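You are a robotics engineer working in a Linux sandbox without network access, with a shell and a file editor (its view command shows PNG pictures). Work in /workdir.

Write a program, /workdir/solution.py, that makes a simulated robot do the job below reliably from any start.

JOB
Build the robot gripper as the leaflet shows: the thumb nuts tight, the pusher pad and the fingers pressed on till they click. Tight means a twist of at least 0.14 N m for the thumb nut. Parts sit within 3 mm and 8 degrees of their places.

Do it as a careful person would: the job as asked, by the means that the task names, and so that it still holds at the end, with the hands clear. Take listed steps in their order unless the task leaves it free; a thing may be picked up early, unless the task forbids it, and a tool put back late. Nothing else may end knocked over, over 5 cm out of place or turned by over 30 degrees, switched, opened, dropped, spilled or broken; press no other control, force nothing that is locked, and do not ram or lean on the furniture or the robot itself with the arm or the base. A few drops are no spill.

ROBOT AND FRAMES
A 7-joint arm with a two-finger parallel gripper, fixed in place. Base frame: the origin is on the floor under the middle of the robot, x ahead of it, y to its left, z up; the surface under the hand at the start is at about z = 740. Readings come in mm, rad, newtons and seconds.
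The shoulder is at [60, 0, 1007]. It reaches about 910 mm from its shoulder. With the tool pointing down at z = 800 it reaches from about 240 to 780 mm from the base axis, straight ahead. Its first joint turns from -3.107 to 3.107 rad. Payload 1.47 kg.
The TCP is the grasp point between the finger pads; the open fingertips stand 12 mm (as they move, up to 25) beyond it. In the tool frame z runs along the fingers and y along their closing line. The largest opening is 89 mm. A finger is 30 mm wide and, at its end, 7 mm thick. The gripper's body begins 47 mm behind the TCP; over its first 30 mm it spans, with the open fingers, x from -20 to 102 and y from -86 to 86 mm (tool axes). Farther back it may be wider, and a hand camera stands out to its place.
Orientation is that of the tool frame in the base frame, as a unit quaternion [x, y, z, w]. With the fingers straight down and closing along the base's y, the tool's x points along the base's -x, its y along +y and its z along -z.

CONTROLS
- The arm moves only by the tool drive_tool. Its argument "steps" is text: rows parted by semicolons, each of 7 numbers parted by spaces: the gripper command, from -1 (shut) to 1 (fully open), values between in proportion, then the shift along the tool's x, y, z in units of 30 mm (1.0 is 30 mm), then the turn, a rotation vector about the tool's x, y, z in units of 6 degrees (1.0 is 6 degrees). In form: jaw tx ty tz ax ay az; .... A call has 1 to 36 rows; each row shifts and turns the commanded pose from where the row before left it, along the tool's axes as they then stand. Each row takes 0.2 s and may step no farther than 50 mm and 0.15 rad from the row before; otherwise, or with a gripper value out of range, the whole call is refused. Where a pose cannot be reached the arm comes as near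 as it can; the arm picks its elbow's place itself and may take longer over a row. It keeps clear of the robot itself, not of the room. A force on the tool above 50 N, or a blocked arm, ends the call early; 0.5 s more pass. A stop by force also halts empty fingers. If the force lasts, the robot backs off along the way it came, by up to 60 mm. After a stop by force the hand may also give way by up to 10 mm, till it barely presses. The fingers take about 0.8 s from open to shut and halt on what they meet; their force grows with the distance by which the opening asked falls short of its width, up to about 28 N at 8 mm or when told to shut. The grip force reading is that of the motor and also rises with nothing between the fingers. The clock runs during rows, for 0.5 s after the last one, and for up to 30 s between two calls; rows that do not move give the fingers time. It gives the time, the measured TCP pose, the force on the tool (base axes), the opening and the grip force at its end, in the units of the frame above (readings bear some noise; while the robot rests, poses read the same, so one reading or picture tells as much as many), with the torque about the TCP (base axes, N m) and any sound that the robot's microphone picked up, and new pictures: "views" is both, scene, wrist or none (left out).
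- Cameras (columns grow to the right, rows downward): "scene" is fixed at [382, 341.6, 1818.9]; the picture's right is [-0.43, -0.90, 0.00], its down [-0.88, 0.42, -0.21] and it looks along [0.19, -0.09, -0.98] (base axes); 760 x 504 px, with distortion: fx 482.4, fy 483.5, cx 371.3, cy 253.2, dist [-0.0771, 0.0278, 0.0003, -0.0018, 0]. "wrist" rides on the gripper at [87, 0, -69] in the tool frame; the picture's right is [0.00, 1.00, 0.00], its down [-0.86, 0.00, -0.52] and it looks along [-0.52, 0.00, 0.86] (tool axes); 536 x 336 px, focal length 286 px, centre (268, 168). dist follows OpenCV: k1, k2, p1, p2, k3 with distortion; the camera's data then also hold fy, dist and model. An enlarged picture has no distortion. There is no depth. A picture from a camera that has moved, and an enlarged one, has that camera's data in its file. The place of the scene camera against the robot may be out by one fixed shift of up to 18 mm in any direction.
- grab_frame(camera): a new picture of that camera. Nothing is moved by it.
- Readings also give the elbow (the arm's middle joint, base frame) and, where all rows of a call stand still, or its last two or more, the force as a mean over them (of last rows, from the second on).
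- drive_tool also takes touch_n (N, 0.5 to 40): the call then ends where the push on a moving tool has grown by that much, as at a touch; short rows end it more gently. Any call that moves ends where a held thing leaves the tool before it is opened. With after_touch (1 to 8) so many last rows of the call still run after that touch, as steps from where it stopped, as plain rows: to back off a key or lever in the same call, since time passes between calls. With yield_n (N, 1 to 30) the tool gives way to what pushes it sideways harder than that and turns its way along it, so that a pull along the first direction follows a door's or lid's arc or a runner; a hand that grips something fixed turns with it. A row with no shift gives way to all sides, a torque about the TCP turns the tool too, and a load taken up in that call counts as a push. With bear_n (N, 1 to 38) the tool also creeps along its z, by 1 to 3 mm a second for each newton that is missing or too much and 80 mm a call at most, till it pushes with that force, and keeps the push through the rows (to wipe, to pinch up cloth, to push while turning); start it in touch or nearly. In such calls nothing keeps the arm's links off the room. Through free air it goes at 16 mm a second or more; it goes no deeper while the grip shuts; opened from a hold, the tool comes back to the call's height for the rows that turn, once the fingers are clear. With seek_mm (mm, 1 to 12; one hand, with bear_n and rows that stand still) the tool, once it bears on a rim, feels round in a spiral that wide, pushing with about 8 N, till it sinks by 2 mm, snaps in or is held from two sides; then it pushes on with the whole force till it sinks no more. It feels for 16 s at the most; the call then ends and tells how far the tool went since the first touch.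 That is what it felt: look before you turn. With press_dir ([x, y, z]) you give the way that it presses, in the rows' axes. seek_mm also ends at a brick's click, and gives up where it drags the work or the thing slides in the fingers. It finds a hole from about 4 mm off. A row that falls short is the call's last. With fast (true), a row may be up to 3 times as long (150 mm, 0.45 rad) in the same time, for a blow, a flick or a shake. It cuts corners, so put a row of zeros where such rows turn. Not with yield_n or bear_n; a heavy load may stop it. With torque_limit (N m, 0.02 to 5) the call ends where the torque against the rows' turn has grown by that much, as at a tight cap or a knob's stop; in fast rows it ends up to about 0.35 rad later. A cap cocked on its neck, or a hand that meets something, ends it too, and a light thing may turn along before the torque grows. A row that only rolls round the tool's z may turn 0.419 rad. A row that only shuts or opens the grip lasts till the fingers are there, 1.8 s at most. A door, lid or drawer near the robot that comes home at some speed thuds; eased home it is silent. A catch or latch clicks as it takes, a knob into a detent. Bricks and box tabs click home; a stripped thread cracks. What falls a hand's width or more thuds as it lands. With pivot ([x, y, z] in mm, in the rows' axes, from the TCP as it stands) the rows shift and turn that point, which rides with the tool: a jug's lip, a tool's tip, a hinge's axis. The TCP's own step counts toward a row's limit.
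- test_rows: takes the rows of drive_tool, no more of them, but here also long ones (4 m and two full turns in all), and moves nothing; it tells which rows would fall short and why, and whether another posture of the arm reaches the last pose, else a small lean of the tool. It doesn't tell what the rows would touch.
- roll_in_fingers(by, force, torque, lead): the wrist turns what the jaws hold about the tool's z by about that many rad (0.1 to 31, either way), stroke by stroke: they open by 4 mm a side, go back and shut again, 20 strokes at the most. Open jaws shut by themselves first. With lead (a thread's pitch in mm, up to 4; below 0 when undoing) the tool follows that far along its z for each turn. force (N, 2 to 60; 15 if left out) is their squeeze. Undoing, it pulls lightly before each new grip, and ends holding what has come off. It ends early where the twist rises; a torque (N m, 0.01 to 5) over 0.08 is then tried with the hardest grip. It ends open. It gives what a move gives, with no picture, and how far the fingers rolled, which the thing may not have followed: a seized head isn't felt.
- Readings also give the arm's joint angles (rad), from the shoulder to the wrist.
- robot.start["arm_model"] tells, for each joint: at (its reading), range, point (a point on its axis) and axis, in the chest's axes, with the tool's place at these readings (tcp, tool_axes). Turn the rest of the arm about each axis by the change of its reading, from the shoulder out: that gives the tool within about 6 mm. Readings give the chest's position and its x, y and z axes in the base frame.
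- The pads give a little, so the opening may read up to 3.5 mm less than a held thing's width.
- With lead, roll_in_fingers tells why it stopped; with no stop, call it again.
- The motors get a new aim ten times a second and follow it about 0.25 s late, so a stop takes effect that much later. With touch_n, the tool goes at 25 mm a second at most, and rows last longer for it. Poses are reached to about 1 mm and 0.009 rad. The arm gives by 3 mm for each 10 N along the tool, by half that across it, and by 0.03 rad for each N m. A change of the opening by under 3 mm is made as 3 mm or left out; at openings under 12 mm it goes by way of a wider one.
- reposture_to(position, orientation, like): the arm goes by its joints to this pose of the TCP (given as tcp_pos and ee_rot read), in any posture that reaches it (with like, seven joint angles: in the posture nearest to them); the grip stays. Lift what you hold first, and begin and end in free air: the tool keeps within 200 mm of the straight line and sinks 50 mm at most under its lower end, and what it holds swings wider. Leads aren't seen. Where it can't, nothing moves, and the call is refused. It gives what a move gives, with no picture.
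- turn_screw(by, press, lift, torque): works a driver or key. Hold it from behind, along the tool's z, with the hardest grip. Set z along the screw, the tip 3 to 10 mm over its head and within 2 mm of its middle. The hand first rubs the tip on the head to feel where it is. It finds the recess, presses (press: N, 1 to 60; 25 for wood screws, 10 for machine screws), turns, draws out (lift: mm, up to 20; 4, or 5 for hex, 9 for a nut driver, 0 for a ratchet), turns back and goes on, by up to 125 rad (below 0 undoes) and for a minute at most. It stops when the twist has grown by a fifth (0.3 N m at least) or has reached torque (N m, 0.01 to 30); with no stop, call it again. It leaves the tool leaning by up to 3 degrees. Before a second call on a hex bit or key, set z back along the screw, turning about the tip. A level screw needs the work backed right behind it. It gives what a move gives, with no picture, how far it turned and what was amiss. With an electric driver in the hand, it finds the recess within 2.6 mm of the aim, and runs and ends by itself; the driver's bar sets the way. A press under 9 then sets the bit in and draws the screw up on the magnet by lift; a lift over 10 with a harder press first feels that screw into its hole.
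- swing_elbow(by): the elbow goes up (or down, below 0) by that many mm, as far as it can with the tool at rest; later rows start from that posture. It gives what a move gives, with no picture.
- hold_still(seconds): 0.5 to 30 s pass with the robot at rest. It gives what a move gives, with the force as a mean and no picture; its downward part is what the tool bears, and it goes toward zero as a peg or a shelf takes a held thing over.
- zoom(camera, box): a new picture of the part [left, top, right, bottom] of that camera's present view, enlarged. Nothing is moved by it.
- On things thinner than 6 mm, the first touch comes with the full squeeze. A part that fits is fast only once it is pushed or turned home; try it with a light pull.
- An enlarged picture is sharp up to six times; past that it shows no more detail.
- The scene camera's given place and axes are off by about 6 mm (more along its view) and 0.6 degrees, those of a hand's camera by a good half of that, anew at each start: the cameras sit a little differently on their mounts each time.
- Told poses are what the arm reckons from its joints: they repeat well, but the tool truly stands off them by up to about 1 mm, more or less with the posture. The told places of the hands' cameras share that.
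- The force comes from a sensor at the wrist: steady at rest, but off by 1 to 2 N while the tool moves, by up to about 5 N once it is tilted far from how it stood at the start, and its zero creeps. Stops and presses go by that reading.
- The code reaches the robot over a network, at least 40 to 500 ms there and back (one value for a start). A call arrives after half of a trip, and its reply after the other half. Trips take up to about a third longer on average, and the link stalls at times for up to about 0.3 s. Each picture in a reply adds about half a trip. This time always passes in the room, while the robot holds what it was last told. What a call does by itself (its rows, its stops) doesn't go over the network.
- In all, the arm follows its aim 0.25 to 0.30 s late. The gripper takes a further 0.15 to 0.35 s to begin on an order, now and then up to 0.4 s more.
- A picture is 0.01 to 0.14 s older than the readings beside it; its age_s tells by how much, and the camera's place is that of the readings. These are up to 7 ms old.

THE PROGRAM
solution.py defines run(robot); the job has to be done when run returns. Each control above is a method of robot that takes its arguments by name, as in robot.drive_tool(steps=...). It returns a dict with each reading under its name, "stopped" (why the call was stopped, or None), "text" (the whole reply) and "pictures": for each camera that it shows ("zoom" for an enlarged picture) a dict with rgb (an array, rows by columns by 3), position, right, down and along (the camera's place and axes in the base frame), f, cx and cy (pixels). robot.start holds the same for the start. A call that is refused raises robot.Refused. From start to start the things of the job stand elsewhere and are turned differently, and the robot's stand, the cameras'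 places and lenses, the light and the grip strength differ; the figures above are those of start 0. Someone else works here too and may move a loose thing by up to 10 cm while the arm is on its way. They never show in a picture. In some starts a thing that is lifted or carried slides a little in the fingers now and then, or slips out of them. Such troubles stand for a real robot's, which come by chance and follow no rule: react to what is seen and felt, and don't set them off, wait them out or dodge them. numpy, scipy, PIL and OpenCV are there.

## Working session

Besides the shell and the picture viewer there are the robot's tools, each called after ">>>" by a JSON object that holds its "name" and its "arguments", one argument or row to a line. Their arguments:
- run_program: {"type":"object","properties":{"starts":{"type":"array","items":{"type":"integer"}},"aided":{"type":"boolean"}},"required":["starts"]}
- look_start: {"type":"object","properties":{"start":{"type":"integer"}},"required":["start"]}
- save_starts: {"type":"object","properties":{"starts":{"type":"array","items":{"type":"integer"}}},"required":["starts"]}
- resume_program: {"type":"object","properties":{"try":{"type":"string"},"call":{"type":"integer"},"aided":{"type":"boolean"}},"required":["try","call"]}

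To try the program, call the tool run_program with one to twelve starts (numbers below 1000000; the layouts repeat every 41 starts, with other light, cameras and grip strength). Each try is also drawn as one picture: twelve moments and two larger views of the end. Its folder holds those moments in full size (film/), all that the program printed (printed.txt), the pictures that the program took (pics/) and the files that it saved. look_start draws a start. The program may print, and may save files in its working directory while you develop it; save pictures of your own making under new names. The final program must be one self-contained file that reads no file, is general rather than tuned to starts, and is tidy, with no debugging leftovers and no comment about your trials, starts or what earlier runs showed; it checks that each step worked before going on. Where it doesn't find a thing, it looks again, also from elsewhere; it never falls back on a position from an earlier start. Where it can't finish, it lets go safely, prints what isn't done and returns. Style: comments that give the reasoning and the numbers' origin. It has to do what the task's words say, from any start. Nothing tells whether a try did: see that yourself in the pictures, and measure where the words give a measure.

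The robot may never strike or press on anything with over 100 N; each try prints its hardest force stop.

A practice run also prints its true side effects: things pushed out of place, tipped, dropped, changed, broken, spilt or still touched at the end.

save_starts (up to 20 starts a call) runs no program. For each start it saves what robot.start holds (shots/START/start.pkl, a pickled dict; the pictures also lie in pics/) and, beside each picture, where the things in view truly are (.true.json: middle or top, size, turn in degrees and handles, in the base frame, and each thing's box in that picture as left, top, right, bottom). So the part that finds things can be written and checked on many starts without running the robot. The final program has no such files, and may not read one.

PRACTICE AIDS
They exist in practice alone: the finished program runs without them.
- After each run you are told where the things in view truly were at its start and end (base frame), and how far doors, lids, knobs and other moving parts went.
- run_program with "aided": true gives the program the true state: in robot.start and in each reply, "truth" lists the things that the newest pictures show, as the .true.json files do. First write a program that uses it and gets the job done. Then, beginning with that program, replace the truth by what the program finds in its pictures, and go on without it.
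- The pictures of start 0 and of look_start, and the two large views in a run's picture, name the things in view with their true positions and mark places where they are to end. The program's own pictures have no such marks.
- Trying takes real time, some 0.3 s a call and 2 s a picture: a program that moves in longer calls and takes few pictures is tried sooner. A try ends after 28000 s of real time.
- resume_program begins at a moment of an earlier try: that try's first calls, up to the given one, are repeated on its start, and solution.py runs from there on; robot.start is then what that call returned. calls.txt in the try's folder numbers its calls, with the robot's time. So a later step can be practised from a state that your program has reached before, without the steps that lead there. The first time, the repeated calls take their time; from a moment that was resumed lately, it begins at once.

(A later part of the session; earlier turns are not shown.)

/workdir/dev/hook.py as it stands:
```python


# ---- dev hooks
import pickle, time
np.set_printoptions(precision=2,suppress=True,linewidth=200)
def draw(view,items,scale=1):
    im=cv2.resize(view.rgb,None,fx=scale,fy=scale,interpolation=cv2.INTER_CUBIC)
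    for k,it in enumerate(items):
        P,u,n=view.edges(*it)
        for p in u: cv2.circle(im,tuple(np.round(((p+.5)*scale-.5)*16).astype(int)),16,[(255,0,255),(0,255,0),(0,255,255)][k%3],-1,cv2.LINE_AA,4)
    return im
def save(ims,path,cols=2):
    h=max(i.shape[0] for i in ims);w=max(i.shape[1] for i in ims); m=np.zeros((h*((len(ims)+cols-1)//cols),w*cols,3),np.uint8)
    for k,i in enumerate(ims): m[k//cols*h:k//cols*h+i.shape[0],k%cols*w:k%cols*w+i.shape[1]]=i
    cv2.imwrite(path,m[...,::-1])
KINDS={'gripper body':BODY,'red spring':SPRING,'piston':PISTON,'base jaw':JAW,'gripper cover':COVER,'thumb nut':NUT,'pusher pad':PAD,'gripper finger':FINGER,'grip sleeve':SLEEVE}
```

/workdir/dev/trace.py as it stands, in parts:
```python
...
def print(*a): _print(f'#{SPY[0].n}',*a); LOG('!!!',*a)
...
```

```bash
cd /workdir && sed -n 1130,1390p solution.py
```

```text
        with suppress(Setback):
            self.travel(raised(goal, 15), self.top() + 25 + goal[2, 3] - self.origin[2, 3])
        if arm.load:
            arm.sink(raised(arm.aim, goal[2, 3] - BOARD - 3 - arm.aim[2, 3]), 5, 2)
            self.let_go()

    # ---- parts that have fallen over

    def strays(self):
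        """Where the last part was taken from, and where something has turned up since the first survey
        beside its way to the body; a part that falls from that height bounces or rolls up to about 120 mm."""
        places, way = [pose(self.origin[:3, 3])], np.linspace(self.origin[:2, 3], self.body[:2, 3])
        for before, tile in zip(self.first, self.tiles):
            for T in map(pose, tile.changes(before, self.table + BOARD + 10)):
                beside = norm(way - T[:2, 3], axis=1).min() < 120
                # The assembly and its shadow change, too. One close look takes in 30 mm to each side.
                clear = apart(T, self.body) > 90 and tile.sees([T[:3, 3]], [(self.assembly(), self.body)])[0]
                if beside and clear and all(apart(T, P) > 30 for P in places):
                    places.append(T)
        return places

    def check_strays(self, kind):
        """Looks closely at each stray, and stands it up if it looks more like a fallen part than an upright one."""
        levels = (self.table + BOARD, self.table)
        for T in self.strays():
            self.overlook_at(T)
            view = self.arm.photo_of(apply(T, around(kind.height / 2 + 30, 0)), 0)
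            upright = [(other, s) for other in {step.kind for step in self.steps if not step.done} for z in levels
                       for s in view.search(other, other.shape, z, 2)]
            for way, W, support in view.readings(kind, T, levels)[:3]:
                rivals = [s.support for other, s in upright if apart(s.pose, W) < other.radius + 12]
                if lies(way, support, rivals):
                    level = min(levels, key=lambda z: abs(z - W[2, 3]))
                    self.stand_up(kind, way, pose((*W[:2, 3], level), yaw_of(W)))

    def swing_over(self, T):
        """High above T, in a posture that leaves the joints room for an unusual turn or lean."""
        self.arm.rise(HIGH)
        self.arm.unwind(raised(T, HIGH - 40 - T[2, 3]))

    def stand_up(self, kind, way, guess):
        """If a close look bears out that the part lies that way, takes it and tips it up."""
        # The hand leans forward to take the part, so that it needn't lie flat to set it down.
        # The fingers' low corners stay 2 mm above the ground.
        grips = [hand((way.middle, 0, 2 + 15 * np.sin(np.radians(lean))), 0, -lean)
                 @ pose((0, 0, -tip_reach(way.width))) for lean in (20, 10)]
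        poses = sorted((guess @ pose(yaw=yaw) for yaw in np.arange(0, 360, way.period or 45)),
                       key=lambda T: abs(wrist_turn(T)))
        for grip, guess in itertools.product(grips, poses):
            if in_reach(guess @ grip):
                self.swing_over(guess @ grip)
                view, (T, support) = self.approach(way, guess, guess @ grip)
                upright = view.locate(kind, kind.shape, guess, 8, (3, 3, 0, 0, 0, 5))
                # From above a part on the bench looks like one on a board; from this slant it then seems shifted.
                if not lies(way, support, [upright.support]) or apart(T, guess) > 4:
                    return
                self.origin = T
                self.take(way, T @ grip, inv(grip))
                self.tip_up(way, T, grip)
                raise Setback(f"a {way.name} had to be stood up")

    def tip_up(self, kind, T, grip):
        """Sets the held part down at T, tipped up by 75 degrees; from there it settles on its underside."""
        def outwards(P):
            return abs(bearing(P) - bearing(self.body))

        arm, tipped = self.arm, pose(pitch=-75)
        lowest = apply(tipped, [*kind.shape.points, apply(grip, (-15, 0, tip_reach(kind.width)))])[:, 2].min()
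        puts = [pose(T[:3, 3] - (0, 0, lowest), bearing(T) + yaw) @ tipped @ grip for yaw in span(100, 20)]
        # Laid so flat, the wrist trails far behind the part. The room isn't known, so it has to stay on the
        # body's side, over ground that the arm has already crossed.
        puts = [P for P in puts if in_reach(P) and outwards(P @ pose((0, 0, -WRIST_BACK))) < outwards(T) + 10]
        for put in sorted(puts, key=lambda put: abs(stretch(put) - 480)):       # the elbow half bent, if it can be
            if arm.load:
                with suppress(Setback):
                    self.swing_over(put)
                    arm.sink(raised(put, 100), 10, 10)
                    arm.sink(raised(put, -3), 4, 3)
                    if arm.at[2, 3] < put[2, 3] + 4:    # else the hand has met something this way round
                        self.let_go()

    # ---- putting a part on

    def see_held(self, doubt):
        """Measures how the part lies in the fingers. Between the pads it can only slide and swing, and the
        cover turn. One picture tells depth to about 1 mm only, so unless there is doubt a shift is put down
        to the likeliest cause, a slide down the fingers by up to 8 mm."""
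        def look(T, trials, sigma):
            T = view.scan(kind.shape, T, trials, 0.6, axes=pads)
            return view.fit(kind.shape, T, sigma, 1.2, axes=pads)

        kind = self.arm.load
        view = self.arm.photo_of(kind.box(self.arm.at @ self.held), 8)
        T, pads, turns = view.tool @ self.held, view.tool @ pose((0, 0, 15)), kind is COVER
        seen = look(T, grid(0, span(0.6, 0.6), np.arange(-1.2, 8, 0.4), 0, 0, span(6 * turns, 0.5)),
                    (0.08, 0.3, 0.25, 0, 0.2, turns))
        if doubt or seen.support < CLEAR:
            slides = grid(span(6, 0.6), 0, np.arange(-4.2, 9, 0.6), 0, 0, span(6 * turns, 1))
            other = best_of(look(pads @ pose(pitch=swing) @ inv(pads) @ T, slides, (1, 0.3, 1, 0, 1, turns))
                            for swing in span(24, 3))
            if other.support > seen.support + (0 if doubt else 0.15):   # the freer fit always gains a little
                seen = other
        if seen.support < CHANCE:
            raise Setback(f"the {kind.name} isn't seen in the fingers")
        self.held = inv(view.tool) @ seen.pose

    def insert(self, step, goal):
        """Lowers the held part towards the tool pose goal. Returns whether it went in."""
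        arm = self.arm
        # Aiming 3.5 mm too deep makes a light push, by the arm's give. Not where the fingertips would touch.
        deepest = step.rest - (0 if step.kind in (SPRING, COVER) else 3.5)
        for side_step in SIDE_STEPS:
            aim = pose(apply(pose(yaw=heading_of(goal)), (*side_step, 0))) @ goal
            arm.go(raised(aim, step.lead_in + 8), raised(aim, step.lead_in + 3))
            # Gently at first: a part that stands on a rim swings in the fingers under about 10 N.
            arm.sink(raised(aim, deepest), 6, 2)
            if step.rest + 1.2 < arm.at[2, 3] - aim[2, 3] < step.guided:
                arm.sink(raised(aim, deepest - 3), 16, 2)
            if arm.at[2, 3] - aim[2, 3] < step.rest + 2.3:      # on a rim it stands 3 mm higher at least
                return True
            arm.go(raised(aim, step.lead_in + 8))
        return False

    def bring(self, step):
        """Fetches the part and leaves it on its seat, which is returned. Part and seat are measured from one
        place, 25 mm above the assembly, so that the errors of the arm and the camera largely cancel."""
        kind, arm = step.kind, self.arm
        turn = self.fetch(step)
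        for doubt in (False, True, True):
            seat = self.body @ step.place @ turn
            hover = raised(seat, self.top() + 25 - seat[2, 3]) @ inv(self.held)
            if kind is COVER:       # held right above the body it would hide it
                hover = pose(apply(pose(yaw=heading_of(hover)), (-90, 0, 0))) @ hover
            self.travel(hover, hover[2, 3])
            self.see_held(doubt)
            seat = self.seat_of(step)
            goal = seat @ turn @ inv(self.held)
            arm.go(raised(goal, self.top() + 25 - seat[2, 3]))
            if self.insert(step, goal):
                left = arm.at
                self.let_go()
                opening = arm.opening
                arm.set_opening(AJAR)
                arm.go(raised(goal, 55))
                if self.is_on(kind, seat) or arm.clicked:       # what has clicked home mustn't be pulled
                    return seat
                arm.set_opening(opening)        # most likely it stands cocked where it was left: off again
                self.take(kind, left, self.held)
                arm.go(raised(left, step.lead_in + 30))
        raise Setback(f"the {kind.name} doesn't go in")

    # ---- making it fast

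    def press_home(self, kind, T):
        """Presses on the part's top with shut fingers, harder each time, till it clicks."""
        arm = self.arm
        top = hand(apply(T, (-7 * (kind is FINGER), 0, kind.height + tip_reach(0))), heading_of(arm.aim))
        # A finger's post stands 7 mm off its middle and is 37 mm high: only a push that slants outwards
        # bears on both pins alike.
        slant = 0.15 * T[:3, 0] * (kind is FINGER)
        # The arm gives by 1 mm for about 1.6 N, so the depths below make 20 to 38 N; push fits need up to 30.
        # As it gives, the hand would drift away from the shoulder by 0.3 mm for each mm, so it aims inwards.
        way = apply(pose(yaw=bearing(top)), (-0.3, 0, -1)) + slant
        arm.set_opening(0)
        arm.go(raised(top, 30), raised(top, 3), step=8)
        for depth in (13, 17, 21, 24):
            if not arm.clicked:
                unloaded = np.array(arm.reading["ft_force"])
                arm.sink(pose(depth * way) @ top, 38, 1.5)
                force = np.array(arm.reading["ft_force"]) - unloaded
                if force[2] > 10:   # next time gives way to most of what was felt sideways, beyond the slant
                    way[:2] += 0.75 * (force[:2] / force[2] + slant[:2])
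                arm.go(raised(top, 3), step=6)
        arm.go(raised(top, 20))
        arm.set_opening(AJAR)
        arm.go(raised(top, 45))
        if not arm.clicked:
            raise Setback(f"the {kind.name} didn't click")

    def stroke(self):
        """Turns the nut between the fingers by up to 250 degrees. Returns the most twist that it bore at rest."""
        arm, twists = self.arm, [0.0]
        unloaded = arm.reading["ft_torque"][2]
        arm.grip(0)
        if arm.grips(NUT) and not arm.go(arm.aim @ pose(yaw=250), torque_limit=0.1):    # running free takes 0.02 N m
            # In motion the twist reads too high, so the rest goes by steps of 3 degrees, each 0.04 N m at most.
            # The pads may first slide round the knurl by 45 degrees till they bite.
            while twists[-1] < SNUG and len(twists) < 30 and wrist_turn(arm.aim) > -155:
                arm.drive([arm.aim @ pose(yaw=3)])
                twists.append(arm.reading["ft_torque"][2] - unloaded)
        return max(twists)

    def tighten(self, T):
        """Turns the nut down to its seat T; its 6 mm of thread take nine strokes. Between them the fingers open
        less than roll_in_fingers would open them, as their corners then brush the cover's boss."""
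        arm, loose, most = self.arm, NUT.width + 5.5, 0.0
        # The fingertips stay at one height, 8 mm up, and the knurl (4 to 14 mm up) slides down between the pads.
        grip = hand(apply(T, (0, 0, 8 + tip_reach(NUT.width))), bearing(T))
        wound = grip @ pose(yaw=-125)
        arm.set_opening(loose)
        arm.go(raised(wound, 25))
        if arm.go(wound, step=5, touch_n=5):
            for _ in range(12):
                most = max(most, self.stroke())
                arm.grip(loose)
                if most >= SNUG:
                    break
                arm.go(wound)
        arm.go(raised(arm.aim, 60))
        arm.set_opening(AJAR)
        arm.unwind(raised(grip, 58))
        if most < TIGHT:
            raise Setback(f"the {NUT.name} didn't get tight")
        print(f"A {NUT.name} is tight at {most:.2f} N m.")

    # ---- the steps

    def attempt(self, step, again):
        """Does what is left of the step, and checks each part of it in a picture."""
        kind, seat = step.kind, None
        if self.body is None:
            self.find_body()
        if again:       # the part may be on its seat already, where it hides its host
            self.stand_over(self.body @ step.place)
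            self.see_assembly()
            seat = self.body @ step.place
        if seat is None or not self.is_on(kind, seat):
            self.arm.clicked = False
            seat = self.bring(step)
        if kind is NUT:
            self.tighten(seat)
        elif kind in (PAD, FINGER) and not self.arm.clicked:
            self.press_home(kind, seat)
        if kind in (NUT, PAD, FINGER) and not self.sits(kind, seat):
            raise Setback(f"the {kind.name} isn't home")

    def complete(self, step):
        for again in range(TRIES):
            try:
                self.attempt(step, again)
                step.done = True
                return
            except Setback as setback:
                print(f"Setback: {setback}.")
                self.tiles, self.leads = [], {}     # things may have moved
                if self.arm.load:
                    with suppress(Setback):
                        self.put_back()
        raise DeadEnd(f"the {step.kind.name} couldn't be fitted")


def run(robot):
    job = Job(robot)
    try:
        for step in job.steps:
            job.complete(step)
        print("The gripper is built.")
    except DeadEnd as reason:       # the fingers are empty by then
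        print(f"Stopped: {reason}. Not done:", ", ".join(step.kind.name for step in job.steps if not step.done))
    with suppress(Setback):
        job.arm.rise(HIGH)
```

View /workdir/runs/049_start21/film.png

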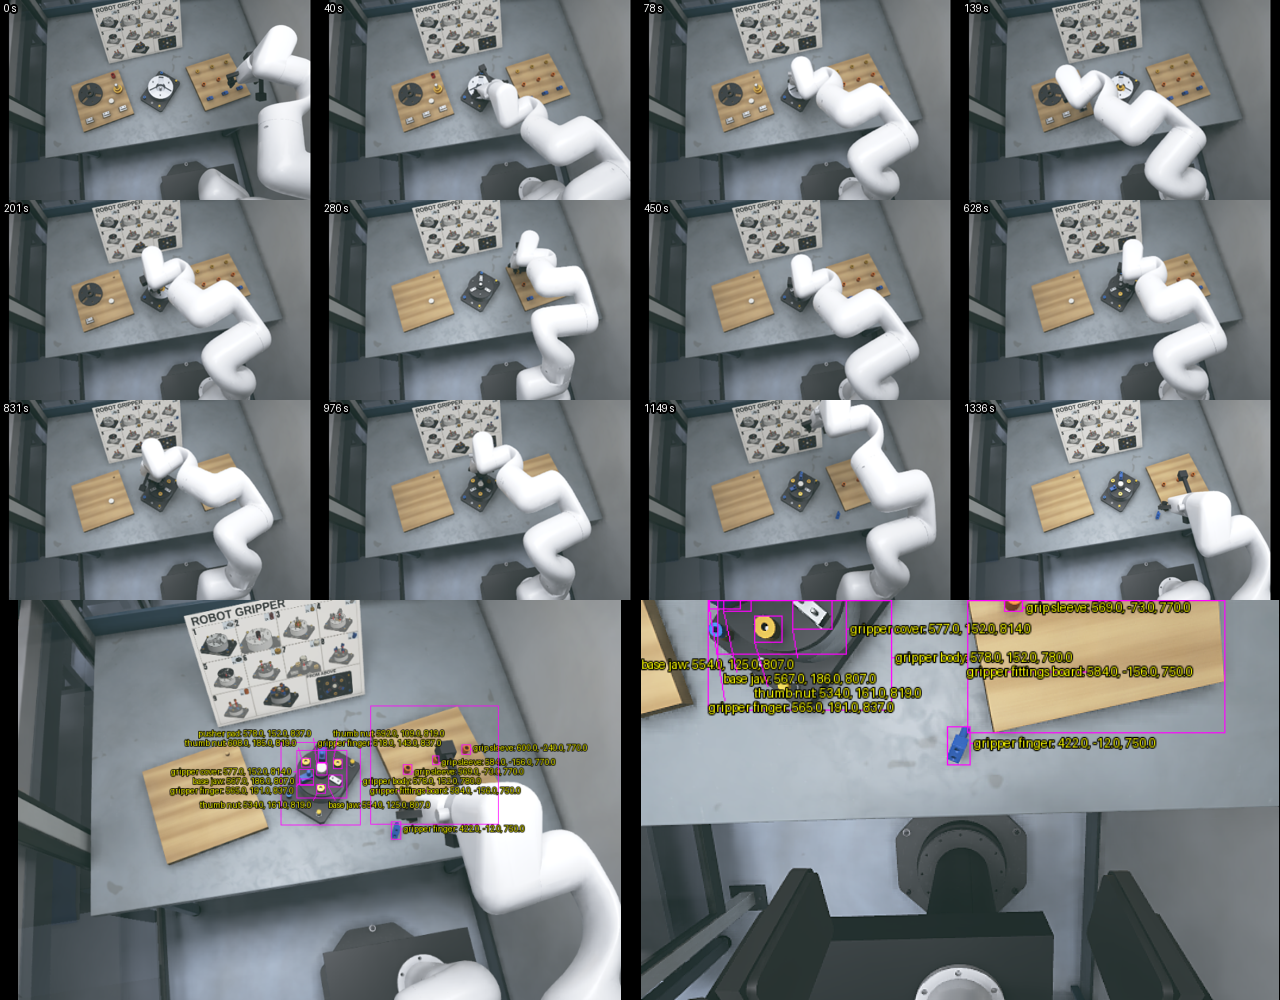

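View /workdir/runs/049_start20/film.png

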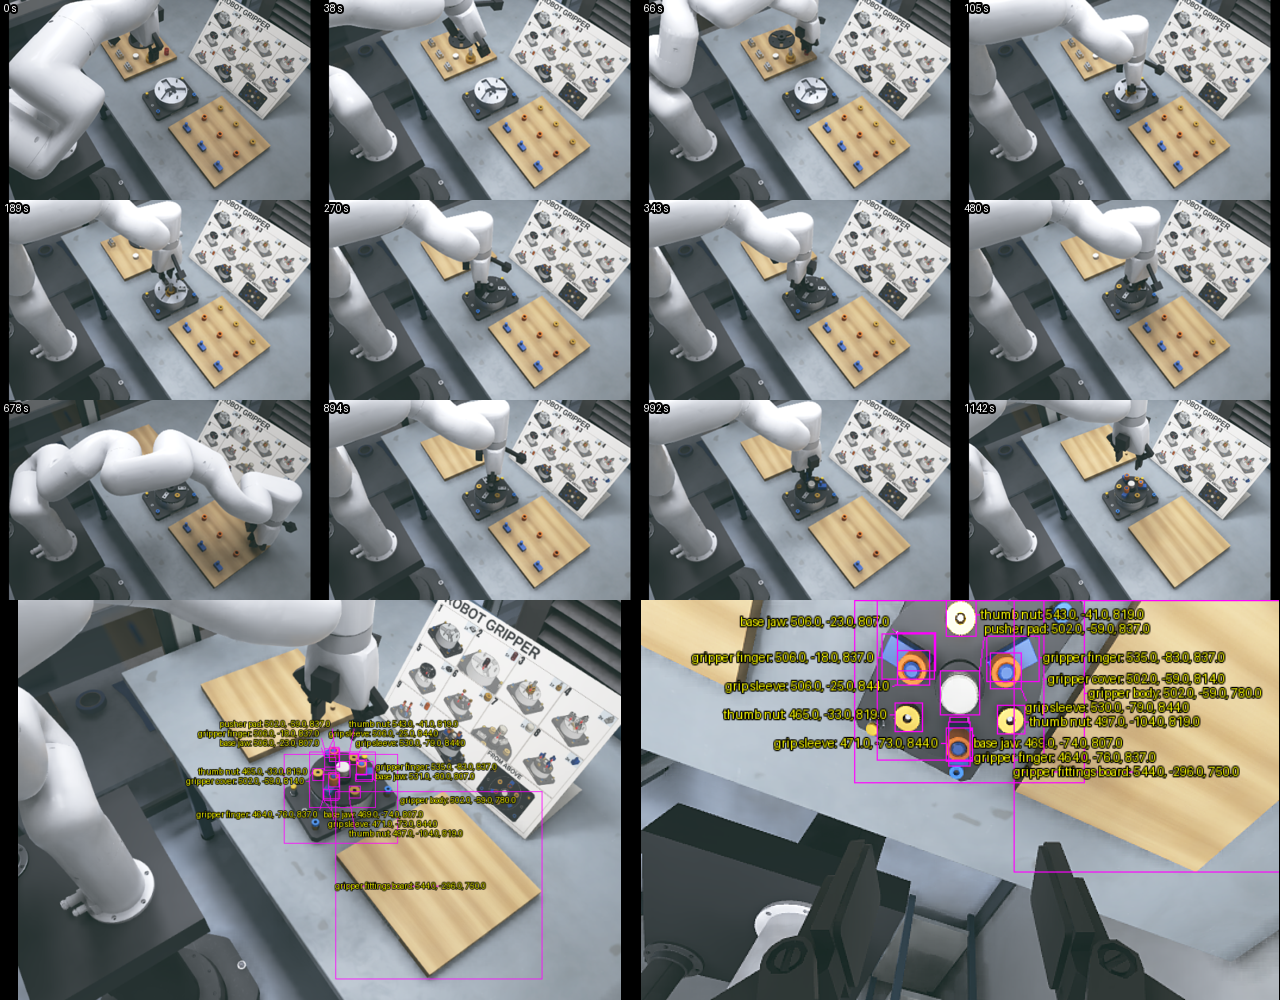

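```bash
cd /workdir && tail -110 runs/049_start21/calls.txt | cut -c1-170; ls runs/049_start21/pics | tail -100 | grep png | tr '\n' ' '; ls dev; cat mk.sh
```

```text
448 1105.7 s zoom
449 1107.0 s drive_tool
450 1108.7 s drive_tool
451 1110.5 s drive_tool
452 1112.5 s drive_tool
453 1113.8 s drive_tool
454 1115.2 s drive_tool
455 1116.9 s drive_tool
456 1118.1 s drive_tool
457 1118.2 s zoom
458 1120.6 s drive_tool
459 1123.6 s drive_tool
460 1125.2 s drive_tool
461 1126.5 s drive_tool
462 1127.7 s drive_tool
463 1127.9 s zoom
464 1129.6 s drive_tool
465 1133.5 s drive_tool
466 1133.6 s zoom
467 1146.0 s drive_tool
468 1146.1 s zoom
469 1149.1 s drive_tool
470 1149.2 s zoom
471 1151.5 s reposture_to
472 1153.5 s drive_tool
473 1153.7 s zoom
474 1156.2 s drive_tool
475 1156.3 s zoom
476 1158.8 s drive_tool
477 1158.9 s zoom
478 1161.0 s drive_tool
479 1161.2 s zoom
480 1163.7 s drive_tool
481 1163.8 s zoom
482 1166.3 s drive_tool
483 1166.4 s zoom
484 1168.9 s drive_tool
485 1169.0 s zoom
486 1171.2 s drive_tool
487 1171.3 s zoom
488 1174.0 s drive_tool
489 1174.1 s zoom
490 1176.8 s drive_tool
491 1176.9 s zoom
492 1179.6 s drive_tool
493 1179.8 s zoom
494 1182.3 s drive_tool
495 1182.4 s zoom
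496 1212.5 s drive_tool
497 1212.7 s zoom
498 1214.1 s reposture_to
499 1216.3 s drive_tool
500 1216.5 s zoom
501 1218.8 s drive_tool
502 1219.0 s zoom
503 1221.3 s drive_tool
504 1221.4 s zoom
505 1223.5 s drive_tool
506 1223.6 s zoom
507 1225.9 s drive_tool
508 1226.1 s zoom
509 1228.4 s drive_tool
510 1228.5 s zoom
511 1230.8 s drive_tool
512 1230.9 s zoom
513 1233.0 s drive_tool
514 1233.1 s zoom
515 1235.7 s drive_tool
516 1235.8 s zoom
517 1238.3 s drive_tool
518 1238.4 s zoom
519 1240.9 s drive_tool
520 1241.0 s zoom
521 1255.1 s drive_tool
522 1255.4 s zoom
523 1259.2 s drive_tool
524 1259.3 s zoom
525 1273.2 s drive_tool
526 1276.3 s drive_tool
527 1276.4 s zoom
528 1277.8 s reposture_to
529 1279.5 s drive_tool
530 1279.6 s zoom
531 1281.9 s drive_tool
532 1282.0 s zoom
533 1284.3 s drive_tool
534 1284.4 s zoom
535 1286.5 s drive_tool
536 1286.7 s zoom
537 1289.0 s drive_tool
538 1289.1 s zoom
539 1291.4 s drive_tool
540 1291.5 s zoom
541 1293.8 s drive_tool
542 1293.9 s zoom
543 1296.0 s drive_tool
544 1296.1 s zoom
545 1298.7 s drive_tool
546 1298.8 s zoom
547 1301.3 s drive_tool
548 1301.4 s zoom
549 1303.9 s drive_tool
550 1304.0 s zoom
551 1317.6 s drive_tool
552 1317.7 s zoom
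553 1321.5 s drive_tool
554 1321.6 s zoom
555 1334.0 s drive_tool
556 1336.2 s drive_tool
557 1336.3 s zoom
495_zoom.png 500_zoom.png 501_zoom.png 502_zoom.png 511_zoom.png 517_zoom.png 520_zoom.png 522_zoom.png 525_zoom.png 528_zoom.png 530_zoom.png 532_zoom.png 534_zoom.png 536_zoom.png 538_zoom.png 540_zoom.png 542_zoom.png 544_zoom.png 546_zoom.png 548_zoom.png 550_zoom.png 553_zoom.png 556_zoom.png 558_zoom.png 560_zoom.png 562_zoom.png 564_zoom.png 566_zoom.png 568_zoom.png 570_zoom.png 572_zoom.png 574_zoom.png 576_zoom.png 578_zoom.png 580_zoom.png 583_zoom.png 587_zoom.png 589_zoom.png 591_zoom.png 593_zoom.png 595_zoom.png 597_zoom.png 599_zoom.png 601_zoom.png 603_zoom.png 605_zoom.png 607_zoom.png 609_zoom.png 611_zoom.png 614_zoom.png cal11.npy
cal18.npy
dims1.py
dims2.py
dl.py
e1.py
e2.py
e3.py
e4.py
e5.py
e6.py
final_v1.py
hook.py
ins.py
kin0.py
lib0.py
lib1.py
marg.py
nut.py
slips.py
stat.py
sup.py
t1.py
t10.py
t2.py
t3.py
t4.py
t5.py
t6.py
t7.py
t8.py
t9.py
trace.py
vis1.py
vl.py
x1.py
x2.py
x3.py
x4.py
x5.py
xc.py
#!/bin/bash
# [SKIP=1] mk.sh LAST [RESUME_STATE]
cd /workdir
R=None; [ -n "$2" ] && R="'/workdir/runs/$2'"
(cat src/[a-z]_*.py dev/hook.py dev/trace.py $EXTRA; echo "LAST=${1:-99}; RESUME=$R; SKIP=${SKIP:-0}") > solution.py
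python3 -m py_compile solution.py
```

```bash
cd /workdir && ls runs/049_start21/pics | grep png | tail -75 | tr '\n' ' '; echo; cat dev/hook.py dev/trace.py; cat dev/slips.py | head -40; ls runs/049_start21/film; python3 - <<'E'
import json,glob
for f in sorted(glob.glob('/workdir/runs/049_start21/pics/*_zoom.json'))[-75:]:
    d=json.load(open(f)); print(f[-13:], [round(v) for v in d['position']], round(d['f']), [round(v,2) for v in d['along']])
E
```

```text
413_zoom.png 419_zoom.png 421_zoom.png 426_zoom.png 427_zoom.png 428_zoom.png 445_zoom.png 451_zoom.png 453_zoom.png 459_zoom.png 460_zoom.png 465_zoom.png 467_zoom.png 469_zoom.png 471_zoom.png 473_zoom.png 475_zoom.png 477_zoom.png 479_zoom.png 481_zoom.png 483_zoom.png 485_zoom.png 487_zoom.png 489_zoom.png 492_zoom.png 495_zoom.png 500_zoom.png 501_zoom.png 502_zoom.png 511_zoom.png 517_zoom.png 520_zoom.png 522_zoom.png 525_zoom.png 528_zoom.png 530_zoom.png 532_zoom.png 534_zoom.png 536_zoom.png 538_zoom.png 540_zoom.png 542_zoom.png 544_zoom.png 546_zoom.png 548_zoom.png 550_zoom.png 553_zoom.png 556_zoom.png 558_zoom.png 560_zoom.png 562_zoom.png 564_zoom.png 566_zoom.png 568_zoom.png 570_zoom.png 572_zoom.png 574_zoom.png 576_zoom.png 578_zoom.png 580_zoom.png 583_zoom.png 587_zoom.png 589_zoom.png 591_zoom.png 593_zoom.png 595_zoom.png 597_zoom.png 599_zoom.png 601_zoom.png 603_zoom.png 605_zoom.png 607_zoom.png 609_zoom.png 611_zoom.png 614_zoom.png 


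# ---- dev hooks
import pickle, time
np.set_printoptions(precision=2,suppress=True,linewidth=200)
def draw(view,items,scale=1):
    im=cv2.resize(view.rgb,None,fx=scale,fy=scale,interpolation=cv2.INTER_CUBIC)
    for k,it in enumerate(items):
        P,u,n=view.edges(*it)
        for p in u: cv2.circle(im,tuple(np.round(((p+.5)*scale-.5)*16).astype(int)),16,[(255,0,255),(0,255,0),(0,255,255)][k%3],-1,cv2.LINE_AA,4)
    return im
def save(ims,path,cols=2):
    h=max(i.shape[0] for i in ims);w=max(i.shape[1] for i in ims); m=np.zeros((h*((len(ims)+cols-1)//cols),w*cols,3),np.uint8)
    for k,i in enumerate(ims): m[k//cols*h:k//cols*h+i.shape[0],k%cols*w:k%cols*w+i.shape[1]]=i
    cv2.imwrite(path,m[...,::-1])
KINDS={'gripper body':BODY,'red spring':SPRING,'piston':PISTON,'base jaw':JAW,'gripper cover':COVER,'thumb nut':NUT,'pusher pad':PAD,'gripper finger':FINGER,'grip sleeve':SLEEVE}

# ---- dev tracing
import os
class Spy:
    def __init__(s,r,n0=0): s.r=r; s.start=r.start; s.Refused=r.Refused; s.n=n0; s.last=r.start; s.truth=r.start.get('truth')
    def __getattr__(s,name):
        f=getattr(s.r,name)
        def g(**k):
            s.n+=1
            o=f(**k)
            if o.get('truth'): s.truth=o['truth']; pickle.dump(o['truth'],open(f'truth{s.n:03d}.pkl','wb'))
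            if 'tcp_pos' in o:
                opt={a:b for a,b in k.items() if a not in('steps','position','orientation','like')}
                snd=[l for l in o['text'].split('\n') if 'sound' in l.lower() or 'hear' in l.lower() or 'click' in l.lower()]
                LOG(f"  #{s.n} {name[:5]} {k['steps'].count(';')+1 if 'steps' in k else ''} {opt or ''} t={o['clock']:.0f} p={np.array(o['tcp_pos'])} F={np.array(o['ft_force'])} w={o['gripper_width']} M={o['ft_torque'][2]} G={o['finger_force']} {(o['stopped'] or '').replace('the force on the tool changed by as much as was asked','TOUCH').split('; the commanded')[0]} {snd or ''}")
                if opt and set(opt)-{'touch_n','torque_limit'}: LOG('     TEXT',o['text'].split('chest axes')[-1].replace('\n',' | ')[90:600])
            return o
        return g
_log=open('trace.txt','w')
def LOG(*a): _print(*a,file=_log,flush=True)
_print=print
def print(*a): _print(f'#{SPY[0].n}',*a); LOG('!!!',*a)
T0=time.time(); _n=[0]; SPY=[None]
def plain(sh): return dict(vars(sh),solids=[tuple(x) for x in sh.solids])
def keep(self,kind,shape,T,s,reach,sigma,screens):
    _n[0]+=1
    LOG(f"  v{_n[0]:03d} {kind.name} sup={s.support:.2f} at={s.pose[:3,3]} yaw={yaw_of(s.pose):.1f} d={twist(inv(T)@s.pose)} px/mm={self.scale(T):.1f}")
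    im=draw(self,[(shape,s.pose,screens)]); cv2.putText(im,f'{_n[0]} {kind.name} {s.support:.2f}',(4,16),0,.55,(255,255,0),2)
    cv2.imwrite(f'v{_n[0]:03d}.jpg',im[...,::-1])
    pickle.dump(dict(rgb=self.rgb,f=self.f,centre=self.centre,camera=self.camera,told=self.told,tool=getattr(self,'tool',None),kind=kind.name,T=T,pose=s.pose,reach=reach,sigma=sigma,shape=plain(shape),screens=[(plain(a),b) for a,b in [*self.screens,*screens]]),open(f'v{_n[0]:03d}.pkl','wb'))
_locate=View.locate
def locate(self,kind,shape,T,reach,sigma,screens=()):
    s=_locate(self,kind,shape,T,reach,sigma,screens); keep(self,kind,shape,T,s,reach,sigma,screens)
    return s
View.locate=locate
ALLK=[BODY,SPRING,PISTON,JAW,COVER,NUT,PAD,FINGER,SLEEVE]
def tile_dict(t): return dict(rgb=t.rgb,f=t.f,cx=t.centre[0]+.5,cy=t.centre[1]+.5,right=t.told[:3,0],down=t.told[:3,1],along=t.told[:3,2],position=t.told[:3,3])
SIMPLE=(int,float,bool,type(None),np.ndarray,np.floating)
def dump(job,i,name=None):
    a=job.arm
    st=dict(i=i,n=SPY[0].n,arm={k:v for k,v in vars(a).items() if k in('jaw','aim','correction','picture','mounts','clicked')},
      job={k:v for k,v in vars(job).items() if isinstance(v,SIMPLE) or k=='emptied'},
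      tiles=[tile_dict(t) for t in job.tiles],known=[tile_dict(t) for t in job.first],done=[s.done for s in job.steps])
    pickle.dump(st,open(name or f'state{i:02d}.pkl','wb'))
_init=Job.__init__
def init(job,robot):
    if not RESUME: return _init(job,robot)
    st=pickle.load(open(RESUME,'rb'))
    robot.start=dict(robot.start); robot.start['pictures']={'wrist':st['arm']['picture']}; robot.n=st['n']
    _init(job,robot); vars(job.arm).update(st['arm']); vars(job).update(st['job'])
    job.tiles=[View(t,job.arm.correction) for t in st['tiles']]
    job.first=[View(t,job.arm.correction) for t in st.get('known',[])]
    for s,p in zip(job.steps,st['done']):
        s.done=p
        if p and SKIP and s.kind is NUT: s.seat=raised(s.seat,6)
Job.__init__=init
_complete=Job.complete
def complete(job,s):
    i=job.steps.index(s)
    if s.done or i>LAST: return
    dump(job,i); LOG(f'=== step {i} {s.kind.name} at call {SPY[0].n} real {int(time.time()-T0)}')
    _complete(job,s)
    if SKIP and s.kind is NUT: s.seat=raised(s.seat,6)
Job.complete=complete
_attempt=Job.attempt
def attempt(job,s,again):
    if again:
        dump(job,job.steps.index(s),f'retry{SPY[0].n:03d}.pkl'); LOG(f'=== retry at call {SPY[0].n}')
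    if SKIP and s.kind is NUT:
        try: return _attempt(job,s,again)
        except Skip: return
    return _attempt(job,s,again)
Job.attempt=attempt
class Skip(Exception): pass
_tighten=Job.tighten
def tighten(job,T):
    if SKIP: raise Skip()
    return _tighten(job,T)
Job.tighten=tighten
_see_held=Job.see_held
def see_held(job,doubt):
    h=job.held; k=job.arm.load; _see_held(job,doubt); v=LASTV[0]; T=v.tool@job.held
    keep(v,k,k.shape,v.tool@h,Sighting(T,v.support(k.shape,T)),0,None,[]); LOG('  held moved',job.held[:3,3]-h[:3,3],twist(job.held@inv(h))[3:])
LASTV=[None]; _photo=Arm.photo
def photo(a,box): LASTV[0]=_photo(a,box); return LASTV[0]
Arm.photo=photo
Job.see_held=see_held
_plan=Job.plan
def plan(job,step,T,view=None):
    p=_plan(job,step,T,view)
    if view and p: LOG(f'  plan wrist={wrist_turn(p[0]):.0f} lean={np.degrees(np.arccos(min(1,-p[0][2,2]))):.0f} clutter={view.clutter(step.kind,T,p[0]):.2f}')
    return p
Job.plan=plan
_cal=Job.calibrate
def cal(job,b):
    sup=View.support; out=[]
    def spy(v,*a): out.append(sup(v,*a)); return out[-1]
    View.support=spy
    try: _cal(job,b)
    finally: View.support=sup; LOG('cal',twist(job.arm.correction),job.table,np.array(out[-4:]))
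Job.calibrate=cal
_readings=View.readings
def readings(v,kind,near,levels):
    View.locate=_locate
    try: R=_readings(v,kind,near,levels)
    finally: View.locate=locate
    U=max([0]+[s.support for z in levels for s in v.search(kind,kind.shape,z,1) if apart(s.pose,near)<kind.radius+12])
    LOG('stray',kind.name,near[:2,3].round(),f'U={U:.2f}',' | '.join(f"{kind.fallen.index(w)}@{T[2,3]-740:.0f} {s:.2f}" for w,T,s in R[:3]))
    if R: keep(v,R[0][0],R[0][0].shape,R[0][1],Sighting(*R[0][1:]),0,None,[])
    return R
View.readings=readings
_su=Job.stand_up
def su(job,k,w,T): LOG('STAND',k.name,k.fallen.index(w),T[:3,3],round(yaw_of(T))); _su(job,k,w,T)
Job.stand_up=su
_run=run
def run(robot):
    SPY[0]=Spy(robot); _run(SPY[0]); LOG('END real',int(time.time()-T0))
import re,glob,sys,numpy as np
for f in sorted(d+'/trace.txt' for d in sys.argv[1:]):
    try: L=open(f).read().split('\n')
    except: continue
    body=None; grip=None
    for i,l in enumerate(L):
        m=re.match(r'\s+v\d+ body sup=[\d.]+ at=\[(.*?)\]',l)
        if m: body=np.array(m[1].split(),float)
        m=re.match(r'\s+#(\d+) drive (\d+) .*t=(\d+) p=\[(.*?)\].* w=([\d.]+)(.*)',l)
        if m:
            p=np.array(m[4].split(),float); last=(int(m[1]),int(m[3]),p,m[6],m[2])
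            if m[2]=='1' and p[2]<830 and body is not None and np.linalg.norm(p[:2]-body[:2])>100: grip=last
        if 'slipped' in l and grip and body is not None:
            print(f[5:-10],l[13:26],'calls',last[0]-grip[0],'dt',last[1]-grip[1],'moved %.0f dz %.0f'%(np.linalg.norm(last[2][:2]-grip[2][:2]),last[2][2]-grip[2][2]),'of %.0f left %.0f'%(np.linalg.norm(grip[2][:2]-body[:2]),np.linalg.norm(last[2][:2]-body[:2])),last[3][:20].strip(),'/',last[4])
00_0s.png
01_40s.png
02_78s.png
03_139s.png
04_201s.png
05_280s.png
06_450s.png
07_628s.png
08_831s.png
09_976s.png
10_1149s.png
11_1336s.png
413_zoom.json [663, 133, 985] 1404 [-0.5, 0.11, -0.86]
419_zoom.json [664, 133, 986] 1412 [-0.51, 0.11, -0.85]
421_zoom.json [507, -174, 931] 808 [-0.09, 0.51, -0.85]
426_zoom.json [703, 126, 971] 554 [-0.5, 0.11, -0.86]
427_zoom.json [703, 126, 971] 645 [-0.5, 0.11, -0.86]
428_zoom.json [703, 126, 971] 906 [-0.5, 0.11, -0.86]
445_zoom.json [704, 126, 976] 929 [-0.51, 0.11, -0.85]
451_zoom.json [697, 127, 996] 1032 [-0.5, 0.11, -0.86]
453_zoom.json [523, -257, 931] 807 [-0.1, 0.51, -0.85]
459_zoom.json [647, 221, 988] 556 [-0.48, -0.18, -0.86]
460_zoom.json [647, 221, 988] 994 [-0.48, -0.18, -0.86]
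465_zoom.json [380, 288, 1161] 456 [-0.14, -0.13, -0.98]
467_zoom.json [488, 45, 1160] 456 [-0.19, -0.02, -0.98]
469_zoom.json [432, -215, 1161] 456 [-0.16, 0.1, -0.98]
471_zoom.json [548, -305, 1161] 456 [-0.16, 0.11, -0.98]
473_zoom.json [631, -70, 1160] 456 [-0.19, 0.03, -0.98]
475_zoom.json [604, 188, 1160] 456 [-0.18, -0.07, -0.98]
477_zoom.json [466, 406, 1160] 456 [-0.14, -0.14, -0.98]
479_zoom.json [592, 478, 1160] 456 [-0.15, -0.13, -0.98]
481_zoom.json [736, 233, 1161] 456 [-0.18, -0.06, -0.98]
483_zoom.json [773, -50, 1161] 456 [-0.19, 0.01, -0.98]
485_zoom.json [696, -324, 1161] 456 [-0.17, 0.09, -0.98]
487_zoom.json [506, -171, 1161] 1343 [-0.18, 0.07, -0.98]
489_zoom.json [424, -5, 1161] 1294 [-0.19, -0.0, -0.98]
492_zoom.json [543, -67, 875] 804 [-0.71, 0.33, -0.63]
495_zoom.json [539, -340, 930] 801 [-0.1, 0.51, -0.86]
500_zoom.json [539, 272, 981] 548 [0.16, -0.49, -0.86]
501_zoom.json [539, 272, 981] 662 [0.16, -0.49, -0.86]
502_zoom.json [539, 272, 981] 950 [0.16, -0.49, -0.86]
511_zoom.json [540, 273, 973] 911 [0.16, -0.5, -0.85]
517_zoom.json [541, 266, 997] 1035 [0.16, -0.49, -0.86]
520_zoom.json [520, 229, 1160] 1714 [-0.17, -0.09, -0.98]
522_zoom.json [521, 220, 1161] 1715 [-0.18, -0.09, -0.98]
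525_zoom.json [778, 54, 1161] 1714 [-0.19, -0.01, -0.98]
528_zoom.json [380, 288, 1162] 456 [-0.15, -0.13, -0.98]
530_zoom.json [488, 44, 1160] 456 [-0.19, -0.02, -0.98]
532_zoom.json [432, -215, 1161] 456 [-0.17, 0.1, -0.98]
534_zoom.json [548, -304, 1161] 456 [-0.17, 0.1, -0.98]
536_zoom.json [630, -70, 1160] 456 [-0.19, 0.03, -0.98]
538_zoom.json [603, 186, 1160] 456 [-0.18, -0.06, -0.98]
540_zoom.json [467, 406, 1160] 456 [-0.14, -0.14, -0.98]
542_zoom.json [590, 479, 1161] 456 [-0.14, -0.13, -0.98]
544_zoom.json [736, 233, 1161] 456 [-0.19, -0.06, -0.98]
546_zoom.json [773, -50, 1161] 456 [-0.19, 0.02, -0.98]
548_zoom.json [697, -324, 1161] 456 [-0.17, 0.09, -0.98]
550_zoom.json [522, -254, 1160] 1325 [-0.17, 0.09, -0.98]
553_zoom.json [520, 220, 1161] 1714 [-0.17, -0.08, -0.98]
556_zoom.json [288, 292, 1160] 456 [-0.12, -0.16, -0.98]
558_zoom.json [416, 102, 1160] 456 [-0.18, -0.05, -0.98]
560_zoom.json [407, -127, 1160] 456 [-0.18, 0.07, -0.98]
562_zoom.json [538, -192, 1160] 456 [-0.18, 0.07, -0.98]
564_zoom.json [574, 28, 1160] 456 [-0.19, -0.01, -0.98]
566_zoom.json [511, 248, 1161] 456 [-0.17, -0.09, -0.98]
568_zoom.json [355, 421, 1161] 456 [-0.11, -0.16, -0.98]
570_zoom.json [464, 516, 1160] 456 [-0.12, -0.15, -0.98]
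572_zoom.json [633, 318, 1161] 456 [-0.17, -0.1, -0.98]
574_zoom.json [711, 69, 1162] 456 [-0.19, -0.02, -0.98]
576_zoom.json [686, -192, 1161] 456 [-0.18, 0.06, -0.98]
578_zoom.json [417, -16, 1160] 1715 [-0.2, 0.01, -0.98]
580_zoom.json [495, -46, 931] 806 [-0.46, 0.23, -0.86]
583_zoom.json [566, 232, 1160] 1715 [-0.18, -0.08, -0.98]
587_zoom.json [375, 197, 1160] 456 [-0.17, -0.11, -0.98]
589_zoom.json [430, -26, 1161] 456 [-0.19, 0.02, -0.98]
591_zoom.json [343, -238, 1161] 456 [-0.14, 0.12, -0.98]
593_zoom.json [444, -344, 1162] 456 [-0.14, 0.13, -0.98]
595_zoom.json [553, -150, 1161] 456 [-0.19, 0.05, -0.98]
597_zoom.json [568, 81, 1162] 456 [-0.18, -0.03, -0.98]
599_zoom.json [482, 295, 1161] 456 [-0.16, -0.11, -0.98]
601_zoom.json [616, 346, 1160] 456 [-0.16, -0.1, -0.98]
603_zoom.json [707, 103, 1161] 456 [-0.19, -0.03, -0.98]
605_zoom.json [695, -159, 1161] 456 [-0.19, 0.05, -0.98]
607_zoom.json [584, -394, 1161] 456 [-0.15, 0.12, -0.98]
609_zoom.json [415, -9, 1160] 1714 [-0.19, 0.0, -0.98]
611_zoom.json [494, -45, 930] 799 [-0.47, 0.21, -0.85]
614_zoom.json [431, -16, 1160] 1715 [-0.19, 0.01, -0.98]
```

```bash
cd /workdir && python3 - <<'E'
import cv2,numpy as np
ns=[453,459,460,467,487,489,492,495,530,550,578,580]
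ims=[]
for n in ns:
    im=cv2.imread(f'runs/049_start21/pics/{n}_zoom.png'); cv2.putText(im,str(n),(4,20),0,.7,(0,255,255),2); ims.append(cv2.resize(im,(536,336)))
m=np.vstack([np.hstack(ims[i:i+3]) for i in range(0,12,3)])
cv2.imwrite('/tmp/m.png',m)
E
```

```text
(no output)
```

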